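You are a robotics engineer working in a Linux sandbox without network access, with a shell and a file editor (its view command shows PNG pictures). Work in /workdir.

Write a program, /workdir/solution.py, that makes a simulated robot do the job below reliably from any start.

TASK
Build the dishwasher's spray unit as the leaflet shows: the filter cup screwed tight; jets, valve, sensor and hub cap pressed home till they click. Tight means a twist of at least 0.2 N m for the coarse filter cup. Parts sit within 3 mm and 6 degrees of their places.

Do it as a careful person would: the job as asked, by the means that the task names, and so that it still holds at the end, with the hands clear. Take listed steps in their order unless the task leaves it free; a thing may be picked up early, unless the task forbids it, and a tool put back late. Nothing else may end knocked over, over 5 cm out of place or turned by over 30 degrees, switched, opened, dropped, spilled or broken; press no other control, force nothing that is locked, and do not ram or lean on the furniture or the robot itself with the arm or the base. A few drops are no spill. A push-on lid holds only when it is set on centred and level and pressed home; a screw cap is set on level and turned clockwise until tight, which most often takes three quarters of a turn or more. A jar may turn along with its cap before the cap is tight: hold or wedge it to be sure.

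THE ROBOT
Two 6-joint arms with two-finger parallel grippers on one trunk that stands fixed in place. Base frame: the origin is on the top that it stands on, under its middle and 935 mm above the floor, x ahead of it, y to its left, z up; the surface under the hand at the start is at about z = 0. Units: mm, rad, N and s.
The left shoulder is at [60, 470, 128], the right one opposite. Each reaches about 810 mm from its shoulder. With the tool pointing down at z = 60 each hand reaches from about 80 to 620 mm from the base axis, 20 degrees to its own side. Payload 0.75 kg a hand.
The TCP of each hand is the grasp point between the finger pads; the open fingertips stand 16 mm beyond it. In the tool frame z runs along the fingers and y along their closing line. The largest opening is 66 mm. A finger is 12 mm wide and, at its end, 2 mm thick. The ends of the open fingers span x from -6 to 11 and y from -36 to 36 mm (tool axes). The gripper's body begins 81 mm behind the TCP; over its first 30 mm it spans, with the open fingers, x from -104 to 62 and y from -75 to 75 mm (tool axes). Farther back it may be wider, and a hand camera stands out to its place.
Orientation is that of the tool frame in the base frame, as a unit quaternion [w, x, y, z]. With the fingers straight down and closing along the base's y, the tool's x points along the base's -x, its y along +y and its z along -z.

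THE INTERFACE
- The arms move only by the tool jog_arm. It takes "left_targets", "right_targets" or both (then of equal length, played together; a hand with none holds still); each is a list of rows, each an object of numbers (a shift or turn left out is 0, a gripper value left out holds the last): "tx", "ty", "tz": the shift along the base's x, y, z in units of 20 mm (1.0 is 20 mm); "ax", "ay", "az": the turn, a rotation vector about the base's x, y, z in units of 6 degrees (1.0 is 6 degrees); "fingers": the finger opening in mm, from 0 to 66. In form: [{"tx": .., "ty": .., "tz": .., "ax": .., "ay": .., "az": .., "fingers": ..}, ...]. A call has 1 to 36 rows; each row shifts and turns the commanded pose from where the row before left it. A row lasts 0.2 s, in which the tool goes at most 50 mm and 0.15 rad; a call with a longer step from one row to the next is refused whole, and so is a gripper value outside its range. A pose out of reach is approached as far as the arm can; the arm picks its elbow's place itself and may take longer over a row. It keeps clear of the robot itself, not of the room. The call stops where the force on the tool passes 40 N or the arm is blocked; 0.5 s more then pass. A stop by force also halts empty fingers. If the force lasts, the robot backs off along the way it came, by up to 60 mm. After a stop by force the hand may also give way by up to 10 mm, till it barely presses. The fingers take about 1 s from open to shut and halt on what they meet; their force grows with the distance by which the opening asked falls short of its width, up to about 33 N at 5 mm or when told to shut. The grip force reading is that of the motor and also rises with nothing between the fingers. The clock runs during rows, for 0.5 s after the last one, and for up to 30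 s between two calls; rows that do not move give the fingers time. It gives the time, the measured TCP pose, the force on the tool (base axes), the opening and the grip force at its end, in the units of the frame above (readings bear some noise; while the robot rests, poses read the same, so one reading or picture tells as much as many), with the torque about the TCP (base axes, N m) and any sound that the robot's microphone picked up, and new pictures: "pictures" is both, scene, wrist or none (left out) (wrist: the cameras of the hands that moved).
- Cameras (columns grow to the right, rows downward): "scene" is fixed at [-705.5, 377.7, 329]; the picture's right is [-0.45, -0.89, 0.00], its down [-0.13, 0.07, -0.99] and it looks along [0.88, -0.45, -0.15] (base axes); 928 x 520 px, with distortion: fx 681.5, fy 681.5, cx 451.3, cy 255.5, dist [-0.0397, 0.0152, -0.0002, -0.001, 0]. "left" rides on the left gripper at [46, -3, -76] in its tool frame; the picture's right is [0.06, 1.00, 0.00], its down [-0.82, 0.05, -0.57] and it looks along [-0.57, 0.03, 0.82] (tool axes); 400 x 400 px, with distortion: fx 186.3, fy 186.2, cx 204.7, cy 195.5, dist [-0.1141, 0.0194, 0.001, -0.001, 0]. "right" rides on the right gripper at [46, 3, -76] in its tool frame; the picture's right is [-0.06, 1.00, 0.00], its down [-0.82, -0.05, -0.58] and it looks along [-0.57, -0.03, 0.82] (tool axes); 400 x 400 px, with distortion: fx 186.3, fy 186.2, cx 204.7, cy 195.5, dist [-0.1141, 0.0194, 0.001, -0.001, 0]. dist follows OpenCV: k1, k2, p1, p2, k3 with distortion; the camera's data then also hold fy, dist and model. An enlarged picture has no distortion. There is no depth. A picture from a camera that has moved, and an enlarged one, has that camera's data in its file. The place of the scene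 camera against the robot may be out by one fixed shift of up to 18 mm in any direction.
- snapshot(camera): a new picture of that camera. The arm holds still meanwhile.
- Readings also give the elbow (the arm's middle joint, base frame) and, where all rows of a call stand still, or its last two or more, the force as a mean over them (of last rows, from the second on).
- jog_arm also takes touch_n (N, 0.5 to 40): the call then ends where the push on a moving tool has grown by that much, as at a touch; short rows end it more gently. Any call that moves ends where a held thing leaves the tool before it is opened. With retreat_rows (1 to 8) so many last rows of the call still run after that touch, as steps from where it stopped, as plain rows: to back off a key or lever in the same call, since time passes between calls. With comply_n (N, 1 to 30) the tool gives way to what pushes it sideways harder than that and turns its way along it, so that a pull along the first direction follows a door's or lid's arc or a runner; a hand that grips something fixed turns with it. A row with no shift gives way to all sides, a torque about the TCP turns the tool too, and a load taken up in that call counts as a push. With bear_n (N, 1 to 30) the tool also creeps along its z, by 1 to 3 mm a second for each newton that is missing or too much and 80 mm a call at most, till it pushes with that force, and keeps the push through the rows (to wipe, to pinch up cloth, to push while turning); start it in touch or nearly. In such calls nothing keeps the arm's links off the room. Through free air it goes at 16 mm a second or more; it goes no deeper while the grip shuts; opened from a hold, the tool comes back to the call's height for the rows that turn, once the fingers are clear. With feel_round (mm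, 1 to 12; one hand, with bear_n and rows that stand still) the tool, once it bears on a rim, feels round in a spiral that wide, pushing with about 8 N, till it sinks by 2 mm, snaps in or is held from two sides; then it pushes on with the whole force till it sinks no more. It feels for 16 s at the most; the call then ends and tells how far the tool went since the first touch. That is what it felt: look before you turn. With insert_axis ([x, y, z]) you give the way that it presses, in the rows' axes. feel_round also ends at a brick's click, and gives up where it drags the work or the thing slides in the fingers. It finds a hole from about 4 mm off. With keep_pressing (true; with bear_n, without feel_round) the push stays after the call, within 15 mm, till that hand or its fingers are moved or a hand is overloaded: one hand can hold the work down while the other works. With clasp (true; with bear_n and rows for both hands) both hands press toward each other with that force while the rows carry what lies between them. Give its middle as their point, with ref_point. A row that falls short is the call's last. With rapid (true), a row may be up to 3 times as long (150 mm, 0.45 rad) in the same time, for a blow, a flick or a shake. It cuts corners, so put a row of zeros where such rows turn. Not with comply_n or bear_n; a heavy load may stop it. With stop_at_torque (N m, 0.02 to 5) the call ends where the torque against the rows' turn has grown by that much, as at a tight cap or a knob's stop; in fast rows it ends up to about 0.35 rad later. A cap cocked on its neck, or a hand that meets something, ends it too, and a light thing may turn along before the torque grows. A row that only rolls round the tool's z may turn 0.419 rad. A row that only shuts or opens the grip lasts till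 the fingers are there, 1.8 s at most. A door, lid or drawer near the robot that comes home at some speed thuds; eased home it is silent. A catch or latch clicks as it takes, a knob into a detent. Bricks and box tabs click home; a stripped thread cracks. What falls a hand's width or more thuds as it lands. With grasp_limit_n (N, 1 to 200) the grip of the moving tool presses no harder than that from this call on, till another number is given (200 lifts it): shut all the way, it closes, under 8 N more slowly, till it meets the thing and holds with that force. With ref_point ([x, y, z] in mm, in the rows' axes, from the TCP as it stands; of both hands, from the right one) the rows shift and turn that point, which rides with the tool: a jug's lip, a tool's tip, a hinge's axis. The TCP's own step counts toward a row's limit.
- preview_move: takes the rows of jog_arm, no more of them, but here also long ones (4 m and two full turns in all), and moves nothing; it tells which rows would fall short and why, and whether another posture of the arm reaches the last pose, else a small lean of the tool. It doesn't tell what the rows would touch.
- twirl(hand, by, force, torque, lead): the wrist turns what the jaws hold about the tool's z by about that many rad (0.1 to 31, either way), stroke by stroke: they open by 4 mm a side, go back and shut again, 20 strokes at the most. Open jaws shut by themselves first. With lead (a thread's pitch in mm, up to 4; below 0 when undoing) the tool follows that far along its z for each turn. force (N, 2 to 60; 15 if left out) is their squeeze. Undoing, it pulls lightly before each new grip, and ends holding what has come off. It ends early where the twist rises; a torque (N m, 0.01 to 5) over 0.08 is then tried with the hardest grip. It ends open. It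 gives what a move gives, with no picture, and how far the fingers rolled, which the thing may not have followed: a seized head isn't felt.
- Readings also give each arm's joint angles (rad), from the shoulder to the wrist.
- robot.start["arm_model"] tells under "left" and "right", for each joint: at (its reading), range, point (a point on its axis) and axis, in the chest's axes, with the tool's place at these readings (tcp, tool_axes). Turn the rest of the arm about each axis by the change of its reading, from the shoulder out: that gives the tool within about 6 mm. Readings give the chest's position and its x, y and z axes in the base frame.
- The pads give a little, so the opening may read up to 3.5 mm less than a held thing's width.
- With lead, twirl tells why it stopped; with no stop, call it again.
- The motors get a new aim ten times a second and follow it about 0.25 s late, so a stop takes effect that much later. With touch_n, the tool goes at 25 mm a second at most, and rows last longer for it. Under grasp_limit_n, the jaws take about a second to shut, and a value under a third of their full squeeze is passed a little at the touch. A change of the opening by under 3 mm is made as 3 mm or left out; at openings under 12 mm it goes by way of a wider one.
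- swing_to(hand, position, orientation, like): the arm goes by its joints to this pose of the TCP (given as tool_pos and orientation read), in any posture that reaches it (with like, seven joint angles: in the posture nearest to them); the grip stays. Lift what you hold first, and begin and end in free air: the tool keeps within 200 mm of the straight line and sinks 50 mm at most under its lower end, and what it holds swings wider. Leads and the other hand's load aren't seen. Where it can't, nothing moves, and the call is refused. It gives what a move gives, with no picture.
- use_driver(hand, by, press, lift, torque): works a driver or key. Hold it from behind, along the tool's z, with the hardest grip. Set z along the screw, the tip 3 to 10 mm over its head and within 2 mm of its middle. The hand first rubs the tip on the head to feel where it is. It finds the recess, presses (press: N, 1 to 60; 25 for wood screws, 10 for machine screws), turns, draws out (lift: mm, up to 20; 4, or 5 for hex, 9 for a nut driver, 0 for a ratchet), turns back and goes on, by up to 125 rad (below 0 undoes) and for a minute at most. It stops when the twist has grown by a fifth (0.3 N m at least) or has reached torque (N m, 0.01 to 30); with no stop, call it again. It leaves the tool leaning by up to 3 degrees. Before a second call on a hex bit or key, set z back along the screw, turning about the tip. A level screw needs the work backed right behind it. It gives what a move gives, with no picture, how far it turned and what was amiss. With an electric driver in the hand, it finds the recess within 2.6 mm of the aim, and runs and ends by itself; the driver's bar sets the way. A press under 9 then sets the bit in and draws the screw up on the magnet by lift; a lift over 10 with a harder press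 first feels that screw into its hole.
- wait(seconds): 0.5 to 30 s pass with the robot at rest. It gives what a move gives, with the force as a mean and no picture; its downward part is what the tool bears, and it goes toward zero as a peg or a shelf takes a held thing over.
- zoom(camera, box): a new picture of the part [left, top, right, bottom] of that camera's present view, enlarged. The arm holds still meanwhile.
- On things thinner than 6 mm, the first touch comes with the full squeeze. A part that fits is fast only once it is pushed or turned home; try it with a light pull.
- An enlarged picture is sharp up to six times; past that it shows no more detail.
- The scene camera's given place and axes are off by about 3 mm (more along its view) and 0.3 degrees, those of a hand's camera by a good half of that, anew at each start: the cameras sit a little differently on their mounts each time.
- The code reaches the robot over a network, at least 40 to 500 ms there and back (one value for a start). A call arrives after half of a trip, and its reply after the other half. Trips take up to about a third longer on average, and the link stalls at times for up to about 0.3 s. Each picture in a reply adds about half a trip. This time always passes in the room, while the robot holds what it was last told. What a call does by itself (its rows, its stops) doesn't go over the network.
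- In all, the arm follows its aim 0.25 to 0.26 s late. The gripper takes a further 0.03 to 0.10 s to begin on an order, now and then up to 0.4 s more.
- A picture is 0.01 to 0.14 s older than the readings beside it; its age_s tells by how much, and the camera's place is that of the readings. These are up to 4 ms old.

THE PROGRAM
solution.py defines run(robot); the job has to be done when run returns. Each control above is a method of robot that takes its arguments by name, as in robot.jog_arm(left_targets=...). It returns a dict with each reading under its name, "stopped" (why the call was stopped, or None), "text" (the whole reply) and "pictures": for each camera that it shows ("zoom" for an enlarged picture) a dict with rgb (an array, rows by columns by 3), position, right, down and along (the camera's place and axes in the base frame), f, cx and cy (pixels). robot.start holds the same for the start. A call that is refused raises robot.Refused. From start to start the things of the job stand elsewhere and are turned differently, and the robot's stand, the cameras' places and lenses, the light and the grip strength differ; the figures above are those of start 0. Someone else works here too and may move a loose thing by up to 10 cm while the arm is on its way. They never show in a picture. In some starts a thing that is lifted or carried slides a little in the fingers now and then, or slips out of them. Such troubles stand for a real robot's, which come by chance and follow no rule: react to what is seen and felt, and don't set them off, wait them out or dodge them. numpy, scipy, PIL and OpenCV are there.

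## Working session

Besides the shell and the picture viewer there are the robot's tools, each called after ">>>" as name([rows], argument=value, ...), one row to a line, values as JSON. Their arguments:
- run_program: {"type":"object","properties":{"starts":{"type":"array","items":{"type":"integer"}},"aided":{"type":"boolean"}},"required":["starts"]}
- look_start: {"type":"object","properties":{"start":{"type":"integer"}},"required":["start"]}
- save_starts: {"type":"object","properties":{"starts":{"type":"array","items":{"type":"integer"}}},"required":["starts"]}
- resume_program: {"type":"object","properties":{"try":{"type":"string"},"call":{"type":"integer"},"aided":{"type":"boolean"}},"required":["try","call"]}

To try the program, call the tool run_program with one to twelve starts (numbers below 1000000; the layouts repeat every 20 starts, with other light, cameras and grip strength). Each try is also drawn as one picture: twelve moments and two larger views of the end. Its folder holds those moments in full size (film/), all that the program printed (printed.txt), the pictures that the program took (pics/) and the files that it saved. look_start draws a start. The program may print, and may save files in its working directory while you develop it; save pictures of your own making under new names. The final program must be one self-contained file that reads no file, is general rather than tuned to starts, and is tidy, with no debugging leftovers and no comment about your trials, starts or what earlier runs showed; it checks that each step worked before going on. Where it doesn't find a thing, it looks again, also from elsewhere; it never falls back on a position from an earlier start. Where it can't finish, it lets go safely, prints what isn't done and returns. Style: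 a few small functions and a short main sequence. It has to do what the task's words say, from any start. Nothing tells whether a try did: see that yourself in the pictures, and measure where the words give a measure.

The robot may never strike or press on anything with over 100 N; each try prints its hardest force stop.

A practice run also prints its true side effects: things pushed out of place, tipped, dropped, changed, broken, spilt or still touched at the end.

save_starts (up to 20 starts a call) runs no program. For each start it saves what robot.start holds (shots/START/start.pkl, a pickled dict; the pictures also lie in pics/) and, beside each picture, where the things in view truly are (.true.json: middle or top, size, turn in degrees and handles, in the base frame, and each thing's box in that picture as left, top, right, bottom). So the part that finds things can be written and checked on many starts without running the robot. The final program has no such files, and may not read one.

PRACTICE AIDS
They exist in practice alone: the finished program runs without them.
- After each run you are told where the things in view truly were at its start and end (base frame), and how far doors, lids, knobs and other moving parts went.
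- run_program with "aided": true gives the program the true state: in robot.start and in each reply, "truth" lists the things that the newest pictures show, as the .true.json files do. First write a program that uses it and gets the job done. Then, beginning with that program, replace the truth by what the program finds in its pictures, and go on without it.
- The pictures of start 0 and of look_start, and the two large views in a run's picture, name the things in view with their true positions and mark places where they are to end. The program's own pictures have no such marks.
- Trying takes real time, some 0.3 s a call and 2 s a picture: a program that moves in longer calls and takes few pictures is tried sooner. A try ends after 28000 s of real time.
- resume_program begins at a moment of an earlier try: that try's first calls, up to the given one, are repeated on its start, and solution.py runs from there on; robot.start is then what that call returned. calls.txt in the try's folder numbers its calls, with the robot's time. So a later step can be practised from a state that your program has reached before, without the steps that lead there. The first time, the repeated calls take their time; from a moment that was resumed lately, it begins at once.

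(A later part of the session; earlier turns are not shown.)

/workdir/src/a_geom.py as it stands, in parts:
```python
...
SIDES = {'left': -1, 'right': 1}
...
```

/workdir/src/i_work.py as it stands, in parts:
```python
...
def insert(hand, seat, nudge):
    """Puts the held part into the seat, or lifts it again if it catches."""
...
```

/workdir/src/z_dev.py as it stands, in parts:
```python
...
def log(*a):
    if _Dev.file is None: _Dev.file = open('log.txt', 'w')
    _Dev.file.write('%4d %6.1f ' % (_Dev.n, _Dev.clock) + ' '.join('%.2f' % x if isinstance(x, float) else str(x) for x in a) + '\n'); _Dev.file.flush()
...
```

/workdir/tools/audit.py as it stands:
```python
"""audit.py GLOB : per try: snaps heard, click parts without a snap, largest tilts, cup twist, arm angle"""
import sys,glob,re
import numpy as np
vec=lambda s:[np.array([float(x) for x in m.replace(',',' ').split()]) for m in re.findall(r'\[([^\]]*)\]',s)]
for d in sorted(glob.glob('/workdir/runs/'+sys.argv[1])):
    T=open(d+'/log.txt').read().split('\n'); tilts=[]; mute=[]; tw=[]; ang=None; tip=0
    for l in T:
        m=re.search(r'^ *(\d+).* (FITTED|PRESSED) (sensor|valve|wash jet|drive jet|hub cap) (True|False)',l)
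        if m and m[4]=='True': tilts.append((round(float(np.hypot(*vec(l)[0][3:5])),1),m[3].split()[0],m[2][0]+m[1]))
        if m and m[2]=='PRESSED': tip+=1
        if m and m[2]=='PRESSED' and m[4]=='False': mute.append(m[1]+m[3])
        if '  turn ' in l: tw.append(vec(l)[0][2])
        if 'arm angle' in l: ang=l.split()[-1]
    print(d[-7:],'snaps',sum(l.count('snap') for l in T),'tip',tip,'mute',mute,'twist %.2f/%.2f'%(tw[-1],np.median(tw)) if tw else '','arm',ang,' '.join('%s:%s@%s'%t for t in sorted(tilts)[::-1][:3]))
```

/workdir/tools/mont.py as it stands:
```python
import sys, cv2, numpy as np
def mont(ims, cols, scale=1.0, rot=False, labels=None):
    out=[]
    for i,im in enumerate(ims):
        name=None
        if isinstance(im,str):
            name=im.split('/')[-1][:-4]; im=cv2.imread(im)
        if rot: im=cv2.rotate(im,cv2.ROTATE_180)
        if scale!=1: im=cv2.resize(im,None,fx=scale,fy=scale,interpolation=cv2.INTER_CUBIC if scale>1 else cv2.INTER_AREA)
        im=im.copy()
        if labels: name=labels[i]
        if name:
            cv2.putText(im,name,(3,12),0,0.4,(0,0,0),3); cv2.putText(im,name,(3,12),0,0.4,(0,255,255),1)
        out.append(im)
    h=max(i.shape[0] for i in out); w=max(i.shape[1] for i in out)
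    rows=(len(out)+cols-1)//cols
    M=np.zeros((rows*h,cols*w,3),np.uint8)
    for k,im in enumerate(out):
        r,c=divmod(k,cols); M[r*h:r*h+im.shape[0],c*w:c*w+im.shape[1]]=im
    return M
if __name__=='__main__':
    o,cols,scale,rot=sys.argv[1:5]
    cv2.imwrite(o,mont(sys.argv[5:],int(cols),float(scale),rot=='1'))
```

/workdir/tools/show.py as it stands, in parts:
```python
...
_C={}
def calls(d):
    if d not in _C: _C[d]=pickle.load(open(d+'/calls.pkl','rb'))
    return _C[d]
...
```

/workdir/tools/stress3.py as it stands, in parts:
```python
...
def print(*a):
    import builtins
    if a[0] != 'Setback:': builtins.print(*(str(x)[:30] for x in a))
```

>>> run_program(starts=[111,112,113,114,116,117,118,119,122,123,125,135])

```text
start 111: the program ran to its end; ended at 1851 s after 873 calls; force stops 0; side effects: none; picture: runs/044_start111/film.png
truly, at the start (base frame, mm): dishwasher sump middle [286.0, -87.0, 67.0], turned -89.0 degrees; fine filter tube middle [243.0, -330.0, 23.0], turned -77.0 degrees; flat strainer middle [409.0, -468.0, 10.0], turned -93.0 degrees; hub seal middle [369.0, 95.0, 4.0], turned -164.0 degrees; bearing ring middle [284.0, -246.0, 5.0], turned -176.0 degrees; bare spray arm middle [537.0, -245.0, 9.0], turned -91.0 degrees; thrust ring middle [431.0, -199.0, 4.0], turned -105.0 degrees; drain check valve middle [221.0, 74.0, 12.0], turned -70.0 degrees; water sensor middle [352.0, 220.0, 10.0], turned 59.0 degrees; coarse filter cup middle [213.0, -428.0, 26.0], turned -157.0 degrees; wash jet middle [104.0, -76.0, 7.0], turned -172.0 degrees; wash jet middle [262.0, 153.0, 7.0], turned 74.0 degrees; wash jet middle [110.0, 86.0, 7.0], turned -134.0 degrees; drive jet middle [268.0, 58.0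, 7.0], turned 71.0 degrees; wash jet middle [398.0, 197.0, 7.0], turned -132.0 degrees; wash jet middle [267.0, 349.0, 7.0], turned -53.0 degrees
truly, at the end (base frame, mm): dishwasher sump middle [285.0, -87.0, 67.0], turned -90.0 degrees; fine filter tube middle [289.0, -144.0, 35.0], turned -76.0 degrees; flat strainer middle [290.0, -105.0, 55.0], turned -89.0 degrees; bare spray arm middle [289.0, -62.0, 109.0], turned -90.0 degrees; thrust ring middle [288.0, -62.0, 122.0], turned -82.0 degrees; drain check valve middle [252.0, 1.0, 57.0], turned -69.0 degrees; water sensor middle [334.0, 2.0, 59.0], turned 159.0 degrees; coarse filter cup middle [289.0, -144.0, 47.0], turned -140.0 degrees; wash jet middle [288.0, -182.0, 123.0], turned -13.0 degrees; wash jet middle [289.0, 23.0, 123.0], turned 148.0 degrees; wash jet middle [289.0, -12.0, 123.0], turned -180.0 degrees; drive jet middle [288.0, -217.0, 123.0], turned -15.0 degrees; wash jet middle [289.0, 58.0, 122.0], turned -169.0 degrees; wash jet middle [288.0, -112.0, 123.0], turned -172.0 degrees; wash jet middle [288.0, -147.0, 123.0], turned 121.0 degrees; drive jet middle [289.0, 93.0, 122.0], turned -169.0 degrees
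The spray unit is built.

start 112: the program ran to its end; ended at 1780 s after 862 calls; force stops 0; side effects: none; picture: runs/044_start112/film.png
truly, at the start (base frame, mm): dishwasher sump middle [257.0, -123.0, 67.0], turned -100.0 degrees; fine filter tube middle [256.0, -412.0, 23.0], turned 79.0 degrees; flat strainer middle [399.0, -453.0, 10.0], turned -90.0 degrees; hub seal middle [291.0, 64.0, 4.0], turned -6.0 degrees; bearing ring middle [238.0, -319.0, 5.0], turned 82.0 degrees; bare spray arm middle [509.0, -251.0, 9.0], turned -91.0 degrees; thrust ring middle [327.0, -284.0, 4.0], turned 16.0 degrees; drain check valve middle [227.0, 58.0, 12.0], turned -88.0 degrees; water sensor middle [387.0, 321.0, 10.0], turned 169.0 degrees; coarse filter cup middle [392.0, -316.0, 26.0], turned -158.0 degrees; wash jet middle [362.0, 67.0, 7.0], turned 24.0 degrees; wash jet middle [400.0, 259.0, 7.0], turned -55.0 degrees; wash jet middle [168.0, 189.0, 7.0], turned 149.0 degrees; drive jet middle [410.0, -155.0, 7.0], turned 65.0 degrees; wash jet middle [242.0, 222.0, 7.0], turned 22.0 degrees; wash jet middle [249.0, 334.0, 7.0], turned 140.0 degrees
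truly, at the end (base frame, mm): dishwasher sump middle [257.0, -124.0, 67.0], turned -100.0 degrees; fine filter tube middle [249.0, -181.0, 35.0], turned 109.0 degrees; flat strainer middle [257.0, -142.0, 55.0], turned -100.0 degrees; hub seal middle [264.0, -101.0, 86.0], turned -84.0 degrees; bearing ring middle [264.0, -101.0, 95.0], turned 96.0 degrees; bare spray arm middle [264.0, -100.0, 109.0], turned -100.0 degrees; thrust ring middle [264.0, -100.0, 122.0], turned 94.0 degrees; drain check valve middle [241.0, -31.0, 57.0], turned -96.0 degrees; water sensor middle [322.0, -46.0, 59.0], turned -66.0 degrees; coarse filter cup middle [250.0, -181.0, 47.0], turned -100.0 degrees; wash jet middle [250.0, -184.0, 123.0], turned 5.0 degrees; wash jet middle [285.0, 18.0, 123.0], turned -97.0 degrees; wash jet middle [273.0, -51.0, 123.0], turned 168.0 degrees; drive jet middle [237.0, -253.0, 123.0], turned -3.0 degrees; wash jet middle [243.0, -219.0, 123.0], turned 67.0 degrees; wash jet middle [256.0, -150.0, 123.0], turned -46.0 degrees
Setback: the wash jet is not where it was
The spray unit is built.

start 113: the program ran to its end; ended at 1878 s after 883 calls; force stops 0; side effects: none; picture: runs/044_start113/film.png
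truly, at the start (base frame, mm): dishwasher sump middle [298.0, -117.0, 67.0], turned -97.0 degrees; fine filter tube middle [233.0, -290.0, 23.0], turned 150.0 degrees; flat strainer middle [407.0, -442.0, 10.0], turned -82.0 degrees; hub seal middle [325.0, 39.0, 4.0], turned 45.0 degrees; bearing ring middle [233.0, -480.0, 5.0], turned -90.0 degrees; bare spray arm middle [517.0, -229.0, 9.0], turned -91.0 degrees; thrust ring middle [344.0, -277.0, 4.0], turned -100.0 degrees; drain check valve middle [224.0, 72.0, 12.0], turned -87.0 degrees; water sensor middle [276.0, 208.0, 10.0], turned -156.0 degrees; coarse filter cup middle [292.0, -414.0, 35.0], turned -89.0 degrees; wash jet middle [369.0, 160.0, 7.0], turned -110.0 degrees; wash jet middle [318.0, 230.0, 7.0], turned -116.0 degrees; wash jet middle [136.0, 198.0, 7.0], turned -122.0 degrees; drive jet middle [304.0, 132.0, 7.0], turned 108.0 degrees; wash jet middle [278.0, 56.0, 7.0], turned 91.0 degrees; wash jet middle [330.0, 92.0, 7.0], turned 58.0 degrees
truly, at the end (base frame, mm): dishwasher sump middle [298.0, -117.0, 67.0], turned -97.0 degrees; fine filter tube middle [294.0, -174.0, 35.0], turned 165.0 degrees; flat strainer middle [300.0, -135.0, 55.0], turned -97.0 degrees; bare spray arm middle [304.0, -93.0, 109.0], turned -99.0 degrees; thrust ring middle [304.0, -93.0, 122.0], turned 2.0 degrees; drain check valve middle [277.0, -25.0, 58.0], turned -95.0 degrees; water sensor middle [358.0, -36.0, 59.0], turned 149.0 degrees; coarse filter cup middle [294.0, -174.0, 47.0], turned -49.0 degrees; wash jet middle [322.0, 25.0, 123.0], turned 159.0 degrees; wash jet middle [292.0, -178.0, 123.0], turned 23.0 degrees; drive jet middle [327.0, 60.0, 123.0], turned -176.0 degrees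; wash jet middle [317.0, -9.0, 123.0], turned 172.0 degrees; wash jet middle [286.0, -212.0, 123.0], turned 3.0 degrees; wash jet middle [297.0, -143.0, 123.0], turned -42.0 degrees; drive jet middle [281.0, -247.0, 123.0], turned 30.0 degrees; hub cap middle [304.0, -93.0, 135.0], turned -30.0 degrees
truly, parts that move: island plate cabinet top drawer slides from 0 (shut) to 450 (open) mm: 0 at the start, 0 to 0 on the way, 0 at the end; island pot cabinet upper drawer slides from 0 (shut) to 450 (open) mm: 0 at the start, 0 to 0 on the way, 0 at the end
The spray unit is built.

start 114: the program ran to its end; ended at 2574 s after 1155 calls; force stops 0; side effects: none; picture: runs/044_start114/film.png
truly, at the start (base frame, mm): dishwasher sump middle [235.0, -101.0, 67.0], turned 93.0 degrees; fine filter tube middle [269.0, -285.0, 23.0], turned 13.0 degrees; flat strainer middle [389.0, -432.0, 10.0], turned -87.0 degrees; hub seal middle [397.0, 242.0, 4.0], turned 39.0 degrees; bearing ring middle [233.0, -480.0, 5.0], turned -90.0 degrees; bare spray arm middle [498.0, -208.0, 9.0], turned -87.0 degrees; thrust ring middle [285.0, -476.0, 4.0], turned 158.0 degrees; drain check valve middle [229.0, 108.0, 12.0], turned -63.0 degrees; water sensor middle [386.0, -248.0, 10.0], turned 165.0 degrees; coarse filter cup middle [255.0, -369.0, 35.0], turned -112.0 degrees; wash jet middle [320.0, 51.0, 7.0], turned -141.0 degrees; wash jet middle [353.0, 89.0, 7.0], turned 176.0 degrees; wash jet middle [173.0, 40.0, 7.0], turned 136.0 degrees; drive jet middle [328.0, 233.0, 7.0], turned -51.0 degrees; wash jet middle [364.0, 149.0, 7.0], turned -89.0 degrees; wash jet middle [376.0, -30.0, 7.0], turned -32.0 degrees
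truly, at the end (base frame, mm): dishwasher sump middle [234.0, -102.0, 67.0], turned 94.0 degrees; fine filter tube middle [227.0, -46.0, 35.0], turned 37.0 degrees; flat strainer middle [230.0, -84.0, 55.0], turned 93.0 degrees; hub seal middle [232.0, -128.0, 86.0], turned -87.0 degrees; bearing ring middle [232.0, -128.0, 95.0], turned -18.0 degrees; bare spray arm middle [232.0, -127.0, 109.0], turned 95.0 degrees; thrust ring middle [232.0, -128.0, 122.0], turned -131.0 degrees; drain check valve middle [272.0, -189.0, 57.0], turned 41.0 degrees; water sensor middle [190.0, -194.0, 59.0], turned 147.0 degrees; coarse filter cup middle [227.0, -46.0, 47.0], turned -63.0 degrees; wash jet middle [228.0, -77.0, 123.0], turned 149.0 degrees; wash jet middle [225.0, -42.0, 123.0], turned -175.0 degrees; wash jet middle [222.0, -8.0, 123.0], turned 58.0 degrees; drive jet middle [245.0, -282.0, 122.0], turned 21.0 degrees; wash jet middle [236.0, -177.0, 122.0], turned -25.0 degrees; wash jet middle [242.0, -247.0, 122.0], turned 38.0 degrees
Setback: stopped in row 6 (right hand): the held thing left the tool; the commanded pose is now the measured one
Setback: the strainer is not where it was
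The spray unit is built.

start 116: the program ran to its end; ended at 2146 s after 985 calls; force stops 0; side effects: none; picture: runs/044_start116/film.png
truly, at the start (base frame, mm): dishwasher sump middle [250.0, -99.0, 67.0], turned -101.0 degrees; fine filter tube middle [398.0, -200.0, 23.0], turned -72.0 degrees; flat strainer middle [376.0, -472.0, 10.0], turned -87.0 degrees; hub seal middle [382.0, 192.0, 4.0], turned -66.0 degrees; bearing ring middle [270.0, -292.0, 5.0], turned 105.0 degrees; bare spray arm middle [503.0, -278.0, 9.0], turned -89.0 degrees; thrust ring middle [427.0, -75.0, 4.0], turned -98.0 degrees; drain check valve middle [220.0, 97.0, 12.0], turned -97.0 degrees; water sensor middle [348.0, 67.0, 10.0], turned 12.0 degrees; coarse filter cup middle [239.0, -370.0, 26.0], turned 88.0 degrees; wash jet middle [300.0, 94.0, 7.0], turned -175.0 degrees; wash jet middle [343.0, 373.0, 7.0], turned 121.0 degrees; wash jet middle [226.0, 205.0, 7.0], turned 89.0 degrees; drive jet middle [305.0, 220.0, 7.0], turned -86.0 degrees; wash jet middle [356.0, 317.0, 7.0], turned 60.0 degrees; wash jet middle [317.0, 170.0, 7.0], turned -53.0 degrees
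truly, at the end (base frame, mm): dishwasher sump middle [253.0, -102.0, 67.0], turned -104.0 degrees; fine filter tube middle [243.0, -158.0, 35.0], turned -64.0 degrees; flat strainer middle [252.0, -120.0, 55.0], turned -104.0 degrees; bare spray arm middle [263.0, -79.0, 109.0], turned -104.0 degrees; thrust ring middle [263.0, -79.0, 122.0], turned -41.0 degrees; drain check valve middle [243.0, -8.0, 57.0], turned -112.0 degrees; water sensor middle [323.0, -28.0, 59.0], turned 90.0 degrees; coarse filter cup middle [243.0, -158.0, 47.0], turned -69.0 degrees; wash jet middle [251.0, -128.0, 123.0], turned -17.0 degrees; drive jet middle [226.0, -230.0, 122.0], turned -21.0 degrees; wash jet middle [291.0, 38.0, 123.0], turned -169.0 degrees; drive jet middle [299.0, 72.0, 123.0], turned 62.0 degrees; hub cap middle [263.0, -79.0, 135.0], turned -148.0 degrees; spray unit leaflet middle [647.0, -305.0, 133.0], turned -91.0 degrees; dish rack middle [600.0, 200.0, 62.0], turned 90.0 degrees
truly, parts that move: island pot cabinet upper drawer slides from 0 (shut) to 450 (open) mm: 0 at the start, 0 to 0 on the way, 0 at the end; island plate cabinet top drawer slides from 0 (shut) to 450 (open) mm: 0 at the start, 0 to 0 on the way, 0 at the end
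Setback: the sump is not seen well enough
Setback: no way to take the spray arm to its place
The spray unit is built.

start 117: the program ran to its end; ended at 1773 s after 844 calls; force stops 0; side effects: none; picture: runs/044_start117/film.png
truly, at the start (base frame, mm): dishwasher sump middle [269.0, -121.0, 67.0], turned -75.0 degrees; fine filter tube middle [299.0, -302.0, 23.0], turned -68.0 degrees; flat strainer middle [397.0, -462.0, 10.0], turned 178.0 degrees; hub seal middle [392.0, 43.0, 4.0], turned -176.0 degrees; bearing ring middle [249.0, -469.0, 5.0], turned -88.0 degrees; bare spray arm middle [495.0, -204.0, 9.0], turned -85.0 degrees; thrust ring middle [335.0, 44.0, 4.0], turned 4.0 degrees; drain check valve middle [229.0, 120.0, 12.0], turned -74.0 degrees; water sensor middle [282.0, 61.0, 10.0], turned -134.0 degrees; coarse filter cup middle [243.0, -394.0, 35.0], turned -67.0 degrees; wash jet middle [266.0, 127.0, 7.0], turned 0.0 degrees; wash jet middle [260.0, 330.0, 7.0], turned 119.0 degrees; drive jet middle [372.0, 94.0, 7.0], turned 151.0 degrees; wash jet middle [245.0, 173.0, 7.0], turned 60.0 degrees; wash jet middle [396.0, 144.0, 7.0], turned 60.0 degrees; wash jet middle [290.0, 207.0, 7.0], turned 31.0 degrees
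truly, at the end (base frame, mm): dishwasher sump middle [268.0, -121.0, 67.0], turned -76.0 degrees; fine filter tube middle [286.0, -175.0, 35.0], turned -53.0 degrees; flat strainer middle [276.0, -137.0, 55.0], turned -75.0 degrees; bare spray arm middle [265.0, -96.0, 109.0], turned -76.0 degrees; thrust ring middle [266.0, -96.0, 122.0], turned 41.0 degrees; water sensor middle [294.0, -23.0, 59.0], turned 169.0 degrees; coarse filter cup middle [286.0, -176.0, 47.0], turned -28.0 degrees; wash jet middle [286.0, -178.0, 123.0], turned -64.0 degrees; wash jet middle [278.0, -144.0, 123.0], turned -9.0 degrees; drive jet middle [227.0, 54.0, 122.0], turned -157.0 degrees; wash jet middle [253.0, -47.0, 122.0], turned 50.0 degrees; wash jet middle [244.0, -13.0, 122.0], turned 37.0 degrees; wash jet middle [295.0, -212.0, 123.0], turned -8.0 degrees; drive jet middle [304.0, -246.0, 123.0], turned -19.0 degrees; hub cap middle [265.0, -96.0, 135.0], turned 103.0 degrees; dish rack middle [600.0, 200.0, 62.0], turned 90.0 degrees
truly, parts that move: island pot cabinet upper drawer slides from 0 (shut) to 450 (open) mm: 0 at the start, 0 to 0 on the way, 0 at the end
The spray unit is built.

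start 118: the program ran to its end; ended at 1852 s after 926 calls; force stops 0; side effects: none; picture: runs/044_start118/film.png
truly, at the start (base frame, mm): dishwasher sump middle [254.0, -106.0, 67.0], turned 94.0 degrees; fine filter tube middle [429.0, -207.0, 23.0], turned -168.0 degrees; flat strainer middle [394.0, -451.0, 10.0], turned -81.0 degrees; hub seal middle [248.0, 184.0, 4.0], turned 30.0 degrees; bearing ring middle [449.0, -327.0, 5.0], turned 101.0 degrees; bare spray arm middle [527.0, -232.0, 9.0], turned -85.0 degrees; thrust ring middle [287.0, -269.0, 4.0], turned -133.0 degrees; drain check valve middle [225.0, 118.0, 12.0], turned -84.0 degrees; water sensor middle [368.0, 170.0, 10.0], turned 63.0 degrees; coarse filter cup middle [237.0, -423.0, 35.0], turned -88.0 degrees; wash jet middle [414.0, 318.0, 7.0], turned -62.0 degrees; wash jet middle [405.0, -15.0, 7.0], turned -178.0 degrees; wash jet middle [391.0, 56.0, 7.0], turned -37.0 degrees; drive jet middle [306.0, 158.0, 7.0], turned -1.0 degrees; wash jet middle [379.0, 251.0, 7.0], turned -56.0 degrees; wash jet middle [318.0, 47.0, 7.0], turned 104.0 degrees
truly, at the end (base frame, mm): dishwasher sump middle [252.0, -107.0, 67.0], turned 95.0 degrees; fine filter tube middle [243.0, -51.0, 35.0], turned -141.0 degrees; flat strainer middle [246.0, -90.0, 55.0], turned 96.0 degrees; bare spray arm middle [251.0, -132.0, 109.0], turned -84.0 degrees; thrust ring middle [251.0, -132.0, 122.0], turned -150.0 degrees; drain check valve middle [293.0, -193.0, 57.0], turned 79.0 degrees; water sensor middle [211.0, -200.0, 59.0], turned 143.0 degrees; coarse filter cup middle [243.0, -51.0, 47.0], turned -52.0 degrees; wash jet middle [260.0, -216.0, 123.0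], turned 0.0 degrees; wash jet middle [264.0, -251.0, 123.0], turned -27.0 degrees; wash jet middle [245.0, -82.0, 123.0], turned 161.0 degrees; drive jet middle [233.0, 22.0, 123.0], turned -176.0 degrees; wash jet middle [241.0, -47.0, 123.0], turned 148.0 degrees; wash jet middle [256.0, -182.0, 123.0], turned 176.0 degrees; drive jet middle [268.0, -286.0, 123.0], turned 24.0 degrees; hub cap middle [251.0, -132.0, 135.0], turned 132.0 degrees
The spray unit is built.

start 119: the program ran to its end; ended at 1846 s after 852 calls; force stops 0; side effects: none; picture: runs/044_start119/film.png
truly, at the start (base frame, mm): dishwasher sump middle [299.0, -115.0, 67.0], turned -90.0 degrees; fine filter tube middle [256.0, -278.0, 23.0], turned 152.0 degrees; flat strainer middle [393.0, -428.0, 10.0], turned -85.0 degrees; hub seal middle [397.0, 284.0, 4.0], turned 57.0 degrees; bearing ring middle [293.0, -452.0, 5.0], turned -84.0 degrees; bare spray arm middle [511.0, -212.0, 9.0], turned -94.0 degrees; thrust ring middle [419.0, -176.0, 4.0], turned -102.0 degrees; drain check valve middle [225.0, 67.0, 12.0], turned -112.0 degrees; water sensor middle [253.0, 234.0, 10.0], turned 115.0 degrees; coarse filter cup middle [231.0, -344.0, 26.0], turned 117.0 degrees; wash jet middle [164.0, -107.0, 7.0], turned -163.0 degrees; wash jet middle [342.0, 187.0, 7.0], turned 113.0 degrees; wash jet middle [363.0, 344.0, 7.0], turned -154.0 degrees; drive jet middle [359.0, 34.0, 7.0], turned 2.0 degrees; wash jet middle [335.0, 134.0, 7.0], turned -108.0 degrees; wash jet middle [412.0, 193.0, 7.0], turned -42.0 degrees
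truly, at the end (base frame, mm): dishwasher sump middle [298.0, -117.0, 67.0], turned -91.0 degrees; fine filter tube middle [301.0, -174.0, 35.0], turned 151.0 degrees; flat strainer middle [301.0, -135.0, 55.0], turned -91.0 degrees; hub seal middle [302.0, -91.0, 86.0], turned -54.0 degrees; bearing ring middle [302.0, -92.0, 95.0], turned -13.0 degrees; bare spray arm middle [302.0, -91.0, 109.0], turned -90.0 degrees; thrust ring middle [303.0, -91.0, 122.0], turned -56.0 degrees; drain check valve middle [267.0, -27.0, 57.0], turned -113.0 degrees; water sensor middle [349.0, -28.0, 59.0], turned 146.0 degrees; coarse filter cup middle [301.0, -174.0, 47.0], turned -37.0 degrees; wash jet middle [302.0, -211.0, 122.0], turned -34.0 degrees; wash jet middle [302.0, -176.0, 122.0], turned 172.0 degrees; wash jet middle [302.0, -141.0, 122.0], turned -169.0 degrees; drive jet middle [302.0, -246.0, 122.0], turned -13.0 degrees; wash jet middle [302.0, 29.0, 123.0], turned 179.0 degrees; wash jet middle [302.0, -6.0, 123.0], turned -124.0 degrees
The spray unit is built.

start 122: the program ran to its end; ended at 2012 s after 953 calls; force stops 0; side effects: none; picture: runs/044_start122/film.png
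truly, at the start (base frame, mm): dishwasher sump middle [253.0, -112.0, 67.0], turned -135.0 degrees; fine filter tube middle [257.0, -306.0, 23.0], turned -59.0 degrees; flat strainer middle [394.0, -422.0, 10.0], turned -91.0 degrees; hub seal middle [366.0, 104.0, 4.0], turned -3.0 degrees; bearing ring middle [243.0, -487.0, 5.0], turned -92.0 degrees; bare spray arm middle [499.0, -222.0, 9.0], turned -89.0 degrees; drain check valve middle [228.0, 69.0, 12.0], turned -97.0 degrees; water sensor middle [431.0, -135.0, 10.0], turned -44.0 degrees; coarse filter cup middle [287.0, -403.0, 35.0], turned -90.0 degrees; wash jet middle [256.0, 174.0, 7.0], turned -62.0 degrees; wash jet middle [352.0, 323.0, 7.0], turned -7.0 degrees; wash jet middle [122.0, 295.0, 7.0], turned -153.0 degrees; drive jet middle [356.0, 154.0, 7.0], turned 82.0 degrees; wash jet middle [274.0, 360.0, 7.0], turned 5.0 degrees; wash jet middle [275.0, 103.0, 7.0], turned 48.0 degrees; wash jet middle [312.0, 238.0, 7.0], turned -93.0 degrees
truly, at the end (base frame, mm): dishwasher sump middle [253.0, -112.0, 67.0], turned -135.0 degrees; fine filter tube middle [215.0, -155.0, 35.0], turned -35.0 degrees; flat strainer middle [244.0, -126.0, 55.0], turned -135.0 degrees; hub seal middle [273.0, -97.0, 86.0], turned -71.0 degrees; bearing ring middle [273.0, -96.0, 95.0], turned -90.0 degrees; bare spray arm middle [273.0, -97.0, 109.0], turned -134.0 degrees; thrust ring middle [273.0, -97.0, 122.0], turned -148.0 degrees; drain check valve middle [293.0, -26.0, 57.0], turned -98.0 degrees; water sensor middle [351.0, -83.0, 59.0], turned -47.0 degrees; coarse filter cup middle [216.0, -155.0, 47.0], turned -77.0 degrees; wash jet middle [332.0, -36.0, 123.0], turned 169.0 degrees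; wash jet middle [214.0, -158.0, 122.0], turned 151.0 degrees; drive jet middle [381.0, 14.0, 123.0], turned 105.0 degrees; wash jet middle [238.0, -132.0, 122.0], turned 173.0 degrees; wash jet middle [357.0, -11.0, 123.0], turned -168.0 degrees; wash jet middle [308.0, -61.0, 123.0], turned 135.0 degrees
The spray unit is built.

start 123: the program ran to its end; ended at 1937 s after 883 calls; force stops 0; side effects: none; picture: runs/044_start123/film.png
truly, at the start (base frame, mm): dishwasher sump middle [294.0, -103.0, 67.0], turned 127.0 degrees; fine filter tube middle [236.0, -299.0, 23.0], turned 176.0 degrees; flat strainer middle [389.0, -432.0, 10.0], turned -87.0 degrees; hub seal middle [252.0, 237.0, 4.0], turned 28.0 degrees; bearing ring middle [231.0, -397.0, 5.0], turned -81.0 degrees; bare spray arm middle [493.0, -230.0, 9.0], turned -91.0 degrees; thrust ring middle [311.0, -285.0, 4.0], turned -99.0 degrees; drain check valve middle [230.0, 63.0, 12.0], turned -95.0 degrees; water sensor middle [303.0, 141.0, 10.0], turned 40.0 degrees; coarse filter cup middle [417.0, -307.0, 26.0], turned -81.0 degrees; wash jet middle [454.0, -33.0, 7.0], turned -9.0 degrees; wash jet middle [351.0, 158.0, 7.0], turned 60.0 degrees; wash jet middle [275.0, 314.0, 7.0], turned 7.0 degrees; drive jet middle [254.0, 115.0, 7.0], turned -118.0 degrees; wash jet middle [399.0, 62.0, 7.0], turned -83.0 degrees; wash jet middle [307.0, 183.0, 7.0], turned 0.0 degrees
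truly, at the end (base frame, mm): dishwasher sump middle [293.0, -104.0, 67.0], turned 128.0 degrees; fine filter tube middle [255.0, -61.0, 35.0], turned -145.0 degrees; flat strainer middle [279.0, -93.0, 55.0], turned 128.0 degrees; hub seal middle [305.0, -127.0, 86.0], turned -161.0 degrees; bearing ring middle [305.0, -126.0, 95.0], turned -46.0 degrees; bare spray arm middle [305.0, -126.0, 109.0], turned -51.0 degrees; thrust ring middle [305.0, -126.0, 122.0], turned 74.0 degrees; drain check valve middle [373.0, -154.0, 57.0], turned -125.0 degrees; water sensor middle [309.0, -205.0, 59.0], turned -5.0 degrees; coarse filter cup middle [255.0, -62.0, 47.0], turned 59.0 degrees; wash jet middle [380.0, -220.0, 123.0], turned -53.0 degrees; wash jet middle [274.0, -87.0, 123.0], turned 158.0 degrees; wash jet middle [337.0, -165.0, 123.0], turned -48.0 degrees; drive jet middle [208.0, -5.0, 123.0], turned 40.0 degrees; wash jet middle [230.0, -33.0, 123.0], turned -170.0 degrees; wash jet middle [252.0, -60.0, 123.0], turned 42.0 degrees
Setback: the fingers do not get round the filter cup
The spray unit is built.

start 125: the program ran to its end; ended at 1949 s after 951 calls; force stops 0; side effects: none; picture: runs/044_start125/film.png
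truly, at the start (base frame, mm): dishwasher sump middle [289.0, -125.0, 67.0], turned -17.0 degrees; fine filter tube middle [277.0, -278.0, 23.0], turned -89.0 degrees; flat strainer middle [389.0, -432.0, 10.0], turned -87.0 degrees; hub seal middle [376.0, 69.0, 4.0], turned -6.0 degrees; bearing ring middle [233.0, -474.0, 5.0], turned -93.0 degrees; bare spray arm middle [495.0, -239.0, 9.0], turned -92.0 degrees; thrust ring middle [411.0, -287.0, 4.0], turned 108.0 degrees; drain check valve middle [229.0, 42.0, 12.0], turned -88.0 degrees; water sensor middle [283.0, 35.0, 10.0], turned 134.0 degrees; coarse filter cup middle [287.0, -383.0, 26.0], turned 15.0 degrees; wash jet middle [413.0, 13.0, 7.0], turned 112.0 degrees; wash jet middle [354.0, 142.0, 7.0], turned -108.0 degrees; wash jet middle [287.0, 186.0, 7.0], turned 77.0 degrees; drive jet middle [334.0, 325.0, 7.0], turned -169.0 degrees; wash jet middle [346.0, 228.0, 7.0], turned 124.0 degrees; wash jet middle [347.0, 188.0, 7.0], turned 119.0 degrees
truly, at the end (base frame, mm): dishwasher sump middle [289.0, -126.0, 67.0], turned -17.0 degrees; fine filter tube middle [345.0, -139.0, 35.0], turned -106.0 degrees; flat strainer middle [308.0, -126.0, 55.0], turned -17.0 degrees; bare spray arm middle [266.0, -115.0, 109.0], turned 162.0 degrees; thrust ring middle [266.0, -115.0, 122.0], turned 133.0 degrees; drain check valve middle [194.0, -131.0, 57.0], turned -104.0 degrees; water sensor middle [218.0, -53.0, 59.0], turned 132.0 degrees; coarse filter cup middle [345.0, -139.0, 47.0], turned 4.0 degrees; wash jet middle [314.0, -131.0, 123.0], turned -78.0 degrees; wash jet middle [152.0, -77.0, 123.0], turned 47.0 degrees; wash jet middle [186.0, -88.0, 123.0], turned 42.0 degrees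; drive jet middle [413.0, -163.0, 123.0], turned -50.0 degrees; wash jet middle [347.0, -141.0, 123.0], turned -86.0 degrees; wash jet middle [219.0, -99.0, 123.0], turned 61.0 degrees; wash jet middle [380.0, -152.0, 123.0], turned -48.0 degrees; drive jet middle [119.0, -66.0, 123.0], turned 50.0 degrees
Setback: the wash jet is not where it was
The spray unit is built.

start 135: the program ran to its end; ended at 1992 s after 875 calls; force stops 0; side effects: none; picture: runs/044_start135/film.png
truly, at the start (base frame, mm): dishwasher sump middle [223.0, -119.0, 67.0], turned -167.0 degrees; fine filter tube middle [269.0, -275.0, 23.0], turned 31.0 degrees; flat strainer middle [372.0, -435.0, 10.0], turned -99.0 degrees; hub seal middle [303.0, 71.0, 4.0], turned 9.0 degrees; bare spray arm middle [495.0, -228.0, 9.0], turned -90.0 degrees; thrust ring middle [412.0, -250.0, 4.0], turned 33.0 degrees; drain check valve middle [222.0, 81.0, 12.0], turned -99.0 degrees; water sensor middle [369.0, 170.0, 10.0], turned -118.0 degrees; coarse filter cup middle [237.0, -380.0, 26.0], turned 158.0 degrees; wash jet middle [335.0, 27.0, 7.0], turned 38.0 degrees; wash jet middle [325.0, 191.0, 7.0], turned -2.0 degrees; drive jet middle [392.0, -75.0, 7.0], turned 81.0 degrees; wash jet middle [388.0, -14.0, 7.0], turned -147.0 degrees; wash jet middle [368.0, 104.0, 7.0], turned 170.0 degrees; wash jet middle [231.0, 288.0, 7.0], turned 115.0 degrees; drive jet middle [247.0, 191.0, 7.0], turned -172.0 degrees
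truly, at the end (base frame, mm): dishwasher sump middle [223.0, -119.0, 67.0], turned -167.0 degrees; fine filter tube middle [168.0, -135.0, 35.0], turned 45.0 degrees; flat strainer middle [207.0, -126.0, 55.0], turned -167.0 degrees; bare spray arm middle [248.0, -117.0, 109.0], turned -167.0 degrees; thrust ring middle [248.0, -117.0, 122.0], turned 67.0 degrees; water sensor middle [321.0, -147.0, 59.0], turned -43.0 degrees; coarse filter cup middle [168.0, -135.0, 47.0], turned -131.0 degrees; wash jet middle [199.0, -128.0, 122.0], turned 114.0 degrees; drive jet middle [97.0, -151.0, 122.0], turned 82.0 degrees; hub cap middle [248.0, -117.0, 135.0], turned 84.0 degrees; dish rack middle [600.0, 200.0, 62.0], turned 90.0 degrees; spray unit leaflet middle [693.0, -280.0, 133.0], turned -100.0 degrees
truly, parts that move: island plate cabinet top drawer slides from 0 (shut) to 450 (open) mm: 0 at the start, 0 to 0 on the way, 0 at the end; island pot cabinet upper drawer slides from 0 (shut) to 450 (open) mm: 0 at the start, 0 to 0 on the way, 0 at the end
Setback: the hub seal is not where it was
The spray unit is built.
```

```bash
cd /workdir; python3 tools/audit.py '044*' | cut -c1-200; python3 tools/tilts.py '044*' | cut -c1-200 | tail -14; ./trb 044 70
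```

```text
tart111 snaps 11 tip 0 mute [] twist 0.61/0.10 arm 0.92 6.7:wash@F526 3.1:wash@F766 3.1:valve@F134
tart112 snaps 11 tip 0 mute [] twist 0.74/0.12 arm -0.08 11.1:wash@F713 3.4:wash@F573 2.8:wash@F610
tart113 snaps 11 tip 0 mute [] twist 0.47/0.12 arm 1.28 3.5:wash@F655 2.6:wash@F765 2.6:drive@F875
tart114 snaps 12 tip 2 mute [] twist 0.41/0.10 arm -0.78 7.1:wash@F709 4.7:wash@F849 3.4:drive@F1147
tart116 snaps 11 tip 0 mute [] twist 0.66/0.12 arm 0.17 14.1:wash@F681 4.7:drive@F906 2.7:wash@F725
tart117 snaps 11 tip 0 mute [] twist 0.46/0.10 arm -0.05 2.6:wash@F682 2.5:wash@F730 2.2:wash@F631
tart118 snaps 12 tip 2 mute [] twist 0.49/0.10 arm -0.69 8.5:wash@P715 4.8:wash@F654 3.5:wash@F503
tart119 snaps 11 tip 0 mute [] twist 0.42/0.11 arm -0.38 2.9:wash@F642 2.8:wash@F685 2.4:wash@F549
tart122 snaps 12 tip 2 mute [] twist 0.60/0.11 arm 0.32 4.6:wash@F670 3.5:wash@F521 3.0:wash@F613
tart123 snaps 11 tip 0 mute [] twist 0.85/0.12 arm -0.81 3.9:drive@F790 3.3:wash@F554 3.2:wash@F626
tart125 snaps 11 tip 0 mute [] twist 0.41/0.11 arm 1.48 11.8:wash@F548 3.1:wash@F774 2.9:wash@F584
tart135 snaps 11 tip 0 mute [] twist 0.42/0.11 arm 0.55 14.2:wash@F654 11.0:wash@F582 8.5:wash@F531
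start111 10 1.3@dF815(0.89/0.93) 1.2@wF766(0.80/0.71) 1.1@wF574(0.77/0.63) median 0.75
start112 10 3.2@dF803(0.71/0.84) 3.1@vF145(0.83/0.93) 1.5@wF573(0.81/0.74) median 1.05
start113 10 1.5@wF712(0.88/0.71) 1.5@wF655(0.82/0.75) 1.2@wF765(0.84/0.73) median 1.1
start114 11 3.1@wF849(0.82/0.76) 2.1@vF131(0.71/0.97) 1.7@wF653(0.89/0.77) median 1.3
start116 10 1.5@wF725(0.87/0.77) 1.4@wF820(0.84/0.82) 1.4@wF780(0.83/0.61) median 1.1
start117 10 1.5@wF730(0.79/0.66) 1.4@vF130(0.92/0.91) 1.1@wF559(0.77/0.72) median 0.95
start118 11 2.9@wF654(0.63/0.66) 1.7@wP715(0.83/0.63) 1.7@wF820(0.81/0.72) median 1.2
start119 10 0.8@vF148(0.83/0.86) 0.7@wF685(0.75/0.60) 0.7@wF642(0.78/0.62) median 0.6
start122 11 2.9@wF670(0.65/0.72) 1.6@wF785(0.74/0.70) 1.4@wP733(0.89/0.62) median 1.0
start123 10 2.4@vF132(0.87/0.96) 1.9@dF790(0.89/0.96) 1.7@wF682(0.85/0.71) median 1.0499999999999998
start125 10 1.9@wF584(0.84/0.64) 1.4@wF774(0.87/0.66) 1.4@wF548(0.76/0.57) median 1.2
start135 10 3.9@wF714(0.57/0.45) 2.3@vF148(0.81/0.96) 1.2@wF769(0.78/0.75) median 0.95
# 044_start111  873 1851.3 END real 2445 cpu 262
# 044_start112  862 1780.0 END real 2417 cpu 216
502 the wash jet is not where it was
# 044_start113  883 1878.1 END real 2480 cpu 257
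# 044_start114 1155 2574.3 END real 3291 cpu 501
213 stopped in row 6 (right hand): the held thing left the tool; the c;252 the strainer is not where it was;846 * jog_arm heard: pop
# 044_start116  985 2146.1 END real 2864 cpu 278
72 the sump is not seen well enough;515 no way to take the spray arm to its place
# 044_start117  844 1772.9 END real 2487 cpu 295
# 044_start118  926 1851.6 END real 2931 cpu 278
651 * jog_arm heard: pop
# 044_start119  852 1845.8 END real 2513 cpu 286
# 044_start122  953 2011.5 END real 2900 cpu 313
667 * jog_arm heard: pop
# 044_start123  883 1937.2 END real 2662 cpu 296
199 the fingers do not get round the filter cup
# 044_start125  951 1949.2 END real 2805 cpu 344
698 the wash jet is not where it was
# 044_start135  875 1991.9 END real 2658 cpu 327
265 the hub seal is not where it was
```

```bash
cd /workdir; python3 - <<'E'
import sys; sys.path.insert(0,'tools')
from mont import mont
import cv2
L=[(116,681),(135,654),(135,582),(112,713),(125,548),(118,715),(135,714),(135,531)]
cv2.imwrite('tmp/a.png',mont([cv2.resize(cv2.imread('runs/044_start%d/v%04d.png'%x),(300,300)) for x in L],4,labels=['%d:%d'%x for x in L]))
E
./rg 044_start114 828 850 XXX 130; echo; ./rg 044_start118 640 655 XXX 130; echo; ./rg 044_start122 655 671 XXX 130
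```

```text
828 prop right [0.2 -0.1 -0.7 0.1 -0.1 0.2]
830 see wash jet 0.66 59
830 in hand [0.1 0 0.1 0 0 0 ]
830 disc wash jet 3.80 1.20 up facing 0.94 
831 see spray arm 0.79 51 [-0.2 0.2 -0.4 0.6 0.2 0 ]
832 close spray arm 0.92 52 [-0.4 -0.4 -0.6 0 0 0 ]
837 above [0.6 -0.3 0.7 -0.1 -0.1 0 ]
838 lower 2.30 [0.3 0.4 -1.3 0.1 0 0 ] [1.1, -4.2, -0.3]
839 push 3 [0.3 -0.6 -1.8 -0.1 0 -0.1] [0.6, -4.6, 2.0] [0 0.1 0 ] [1.0, 1.0, 0.9]
840 push 6 [0.4 -0.6 -2 -0.1 -0.1 -0.2] [-0.3, -1.9, 5.5] [-0.1 0.1 0 ] [0.5, -0.4, 2.0]
841 push 9 [0.4 -0.6 -2.1 -0.2 -0.1 -0.3] [-0.7, -3.6, 10.1] [-0.1 0 -0.1] [-0.5, -0.2, 5.0]
842 push 12 [0.1 -0.3 -2 -0.1 0 -0.2] [-0.1, 3.2, 9.8] [0 0.1 -0.1] [0.1, 0.5, 4.6]
843 push 15 [-0.2 -0.2 -2.2 -0.2 0.1 -0.2] [-0.3, -2.4, 15.5] [0 0.1 -0.1] [-0.8, -0.1, 6.6]
844 push 18 [-0.4 -0.4 -2.5 -0.3 0.1 -0.2] [-0.9, -0.3, 15.8] [-0.1 0 -0.2] [-0.6, 0.6, 8.1]
845 * jog_arm heard: snap
845 push 21 [-0.2 0.3 -3.5 -0.1 0.2 -0.1] [1.7, -0.1, 19.7] [-0.1 0 -0.2] [0.5, 1.3, 11.7]
846 * jog_arm heard: pop
849 FITTED wash jet True 0.90 90 [-0.8 0.3 -0.1 0.2 4.7 0 ] guide 0.77 61 [-1.1 -0.6 -0.7]
850 === step cpu 359

640 see spray arm 0.58 58 [-0.3 -0.3 -0.3 0.5 0.1 -0.4]
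641 close spray arm 0.84 56 [-0.1 -0.6 -0.4 0 0 0 ]
642 above [-0.4 0.3 -0.3 0.1 -0.2 -0.1]
643 lower 2.30 [0.4 0 -0.1 0.3 -0.2 -0.1] [-0.8, 0.2, -0.7]
644 push 3 [-0.4 -0.2 -1 0 0.3 0.1] [0.3, 1.0, 0.2] [0.2 0.2 0 ] [0.7, -0.1, 0.5]
645 push 6 [-0.3 -0.4 -1.4 -0.2 0.3 0.1] [-0.2, 0.2, 5.1] [0.2 0.4 0 ] [-1.0, -1.0, 1.0]
646 push 9 [-0.2 -0.3 -1.5 -0.2 0.3 0.1] [0.0, -2.9, 9.2] [0.2 0.4 0 ] [1.6, 0.4, 4.4]
647 push 12 [-0.1 -0.3 -1.7 -0.1 0.2 0.1] [0.0, 2.9, 10.6] [0 0.4 -0.1] [-0.9, -0.5, 5.9]
648 push 15 [0 -0.3 -1.9 -0.2 0.2 -0.1] [0.7, -3.0, 15.7] [0 0.4 -0.1] [0.7, 1.0, 7.5]
649 push 18 [0.1 -0.2 -2.1 -0.4 0.3 -0.1] [1.8, 0.1, 17.2] [-0.2 0.4 -0.1] [0.5, -0.3, 8.7]
650 * jog_arm heard: snap
650 push 21 [0.4 0.1 -2.8 -0.4 0.5 -0.1] [-0.3, -2.0, 21.5] [-0.1 0.4 -0.1] [0.0, 1.8, 11.5]
651 * jog_arm heard: pop
654 FITTED wash jet True 0.74 90 [-0.7 0.1 -0.1 -0.7 4.7 0 ] guide 0.64 61 [-1.1 -0.8 -0.7]
655 === step cpu 173

657 above [0.4 -0.1 0.4 0 0 -0.1]
658 lower 2.30 [0 -0.7 2.8 0.1 -0.2 -0.2] [0.2, -1.1, -0.3]
659 push 3 [-0.1 -0.5 2.8 0.2 -0.2 -0.1] [-0.4, -2.6, -0.1] [0.3 0.2 -1.3] [3.1, -4.2, 1.3]
660 push 6 [-0.1 0.5 1.8 0.5 0.2 0.1] [1.1, -0.1, 3.6] [-0.2 1.5 -1.7] [-0.5, 1.9, 2.0]
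661 push 9 [-0.1 0.9 1 0.7 0.3 0.1] [-0.2, 0.7, 6.4] [0.1 1.2 -1.6] [1.0, -1.5, 5.4]
662 push 12 [-0.3 1.1 0.7 0.7 0.3 0.1] [0.2, -2.3, 10.0] [0 1.2 -1.7] [-0.9, -0.1, 8.2]
663 push 15 [-0.9 1.2 -0.3 0.9 0.6 0.1] [0.7, -0.6, 14.6] [0.2 1 -0.5] [-0.4, -2.4, 9.9]
664 push 18 [-0.6 1.2 -1.2 0.8 0.6 0.1] [-2.1, -2.2, 19.6] [0 1.2 -0.1] [2.1, -1.9, 12.4]
665 push 21 [-0.9 1.5 -3.1 0.8 0.8 0.1] [-0.3, -2.7, 20.6] [0 1.2 0 ] [-0.9, -0.5, 14.4]
666 * jog_arm heard: snap
666 push 24 [-1.2 1.3 -5 0.9 0.8 0 ] [-2.8, -2.6, 26.2] [-0.1 0.9 0.5] [1.6, -1.8, 19.4]
667 * jog_arm heard: pop
670 FITTED wash jet True 0.73 90 [-0.2 0.6 0 3.9 2.5 -0.1] guide 0.73 60 [-0.7 0.5 -0.7]
671 === step cpu 177
```

View /workdir/tmp/a.png

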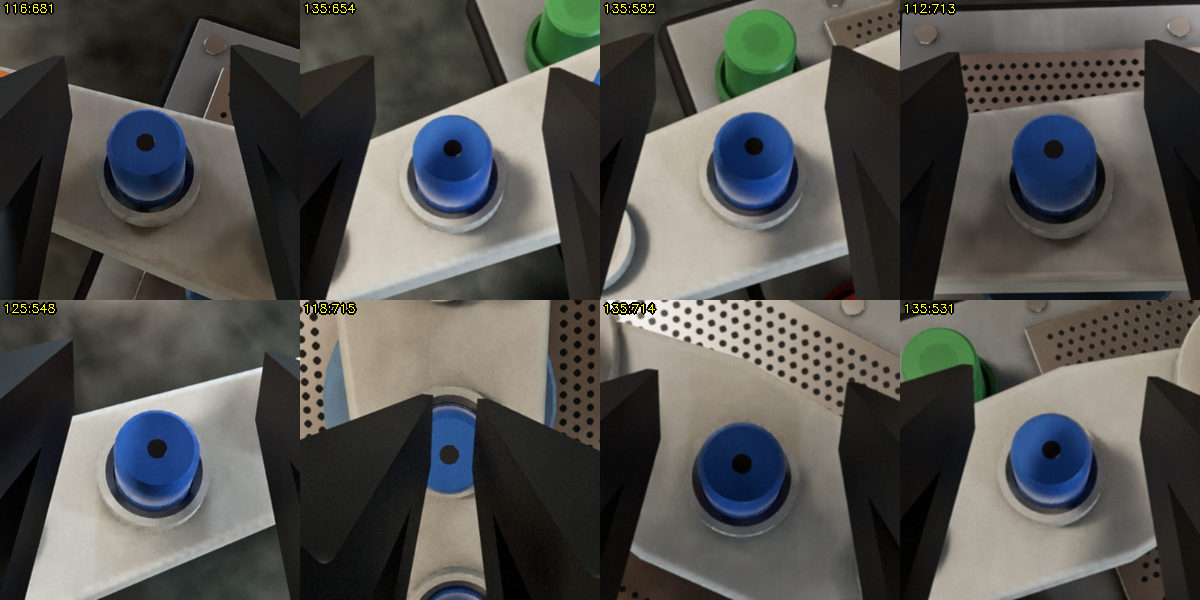

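```bash
cd /workdir && for r in 114 118 122; do grep -nE "snap|pop|PRESSED|ended" runs/044_start$r/log.txt | tr -s ' ' | awk '/pop/{p=1} p&&n++<7' | cut -d: -f2- | cut -c1-100; echo; done; cat > tools/pops.py <<'E'
import sys,re; sys.path.insert(0,'/workdir/tools')
from show import *
R=[]
for d in sorted(sum((glob.glob('/workdir/runs/'+g) for g in sys.argv[1:]),[])):
    try: T=open(d+'/log.txt').read().split('\n'); C=calls(d)
    except Exception: continue
    for l in T:
        if 'heard: snap' in l:
            n=int(l.split()[0]); c,e=C[n-1],C[n]
            if 'left_targets' in c[1] and 'right_targets' in c[1]:
                h=max(SIDES,key=lambda h:c[2][h+'_opening']); o='left' if h=='right' else 'right'
                pop=any(x.startswith('%4d '%(n+1)) and 'pop' in x for x in T)
                f=lambda c,h:np.array(c[2][h+'_ft_force']); p=lambda c,h:np.array(c[2][h+'_tool_pos'])
                R.append((pop,d[-11:],n,c[2][h+'_opening'],f(c,h),f(c,o),f(e,h),f(e,o),p(e,h)-p(c,h),p(e,o)-p(c,o),c[2][h+'_moment'],e[2][h+'_moment']))
    C=None; show_C=_C.clear() if False else None
np.set_printoptions(precision=1)
for r in R:
    if r[0]: print(*r[1:10])
N=[r for r in R if not r[0] and r[3]>10]; print(len(N),'without pop; mean, sd')
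for k in range(4,10): a=np.array([r[k] for r in N]); print(a.mean(0),a.std(0),end=' | ')
E
python3 tools/pops.py '044*' '041*' '031*' '036*' | sed 's/  */ /g'
```

```text
 846 1821.4 * jog_arm heard: pop
 877 1880.0 ended -0.34 14.60
 879 1882.8 PRESSED hub cap True 0.61 205 [-0.2 -0.7 -0.9 0.2 -0.3 -1.1] guide 0.43 21 [0.2 0.9 0.1]
 907 1934.0 * jog_arm heard: snap
 908 1935.8 ended 0.49 5.80
 911 1941.5 PRESSED wash jet True 0.81 82 [ 0. 0.7 -0.2 1.3 -0.3 -0. ] guide 0.65 72 [ 0.7 -0.6 -0.6
 983 2135.4 * jog_arm heard: snap

 651 1259.8 * jog_arm heard: pop
 682 1314.5 ended 1.30 13.90
 684 1317.1 PRESSED hub cap True 0.77 193 [-0.3 -0.1 -0.1 0.1 0.3 -0.5] guide 0.00 0 [0. 0. 0.]
 711 1362.2 * jog_arm heard: snap
 712 1363.4 ended 1.46 5.90
 715 1368.8 PRESSED wash jet True 0.92 17 [ 0.1 -0. -0.2 7.6 3.8 -0.2] guide 0.36 42 [-1. 1.4 1.1]
 763 1490.1 * jog_arm heard: snap

 667 1340.9 * jog_arm heard: pop
 696 1390.5 ended -0.57 14.70
 698 1393.1 PRESSED hub cap True 0.65 205 [-0.5 -0.1 -0.7 0.2 0.3 0.3] guide 0.61 59 [0.8 0.8 0.4]
 729 1445.0 * jog_arm heard: snap
 730 1446.2 ended -0.54 5.70
 733 1451.7 PRESSED wash jet True 0.83 94 [-0.6 -0.6 -0.3 -1.9 2.1 0.1] guide 0.61 80 [ 1.1 0.1 -0.5
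 781 1580.0 * jog_arm heard: snap

44_start114 845 12.5 [ 1.7 -0.1 19.7] [ 0.5 1.3 11.7] [-0.2 1.9 0.1] [ 0.1 -0.1 -0.6] [ 0.6 -0.6 0.8] [0. 0. 0.1]
44_start118 650 12.4 [-0.3 -2. 21.5] [ 0. 1.8 11.5] [-0.5 5. -0.5] [ 0.3 0.2 -0.9] [0.3 0.9 2.4] [ 0. -0.3 0.1]
44_start122 666 12.3 [-2.8 -2.6 26.2] [ 1.6 -1.8 19.4] [ 0.1 -1.9 -0.5] [-3.4 3.9 -1.4] [ 1.3 -0.9 2. ] [-0.5 -0.2 0.8]
266 without pop; mean, sd
[ 0.3 -1.4 17.9] [1.4 2.1 3.7] | [ 0.3 -0.2 10.8] [1.2 1.8 4.9] | [-0.2 0.5 -0.5] [1.2 2. 0.9] | [-0.5 0.2 -0.8] [1.2 1.9 0.9] | [-0.1 -0.2 0.9] [0.7 0.6 0.4] | [-0. -0.1 0.4] [0.5 0.6 0.6] | 
```

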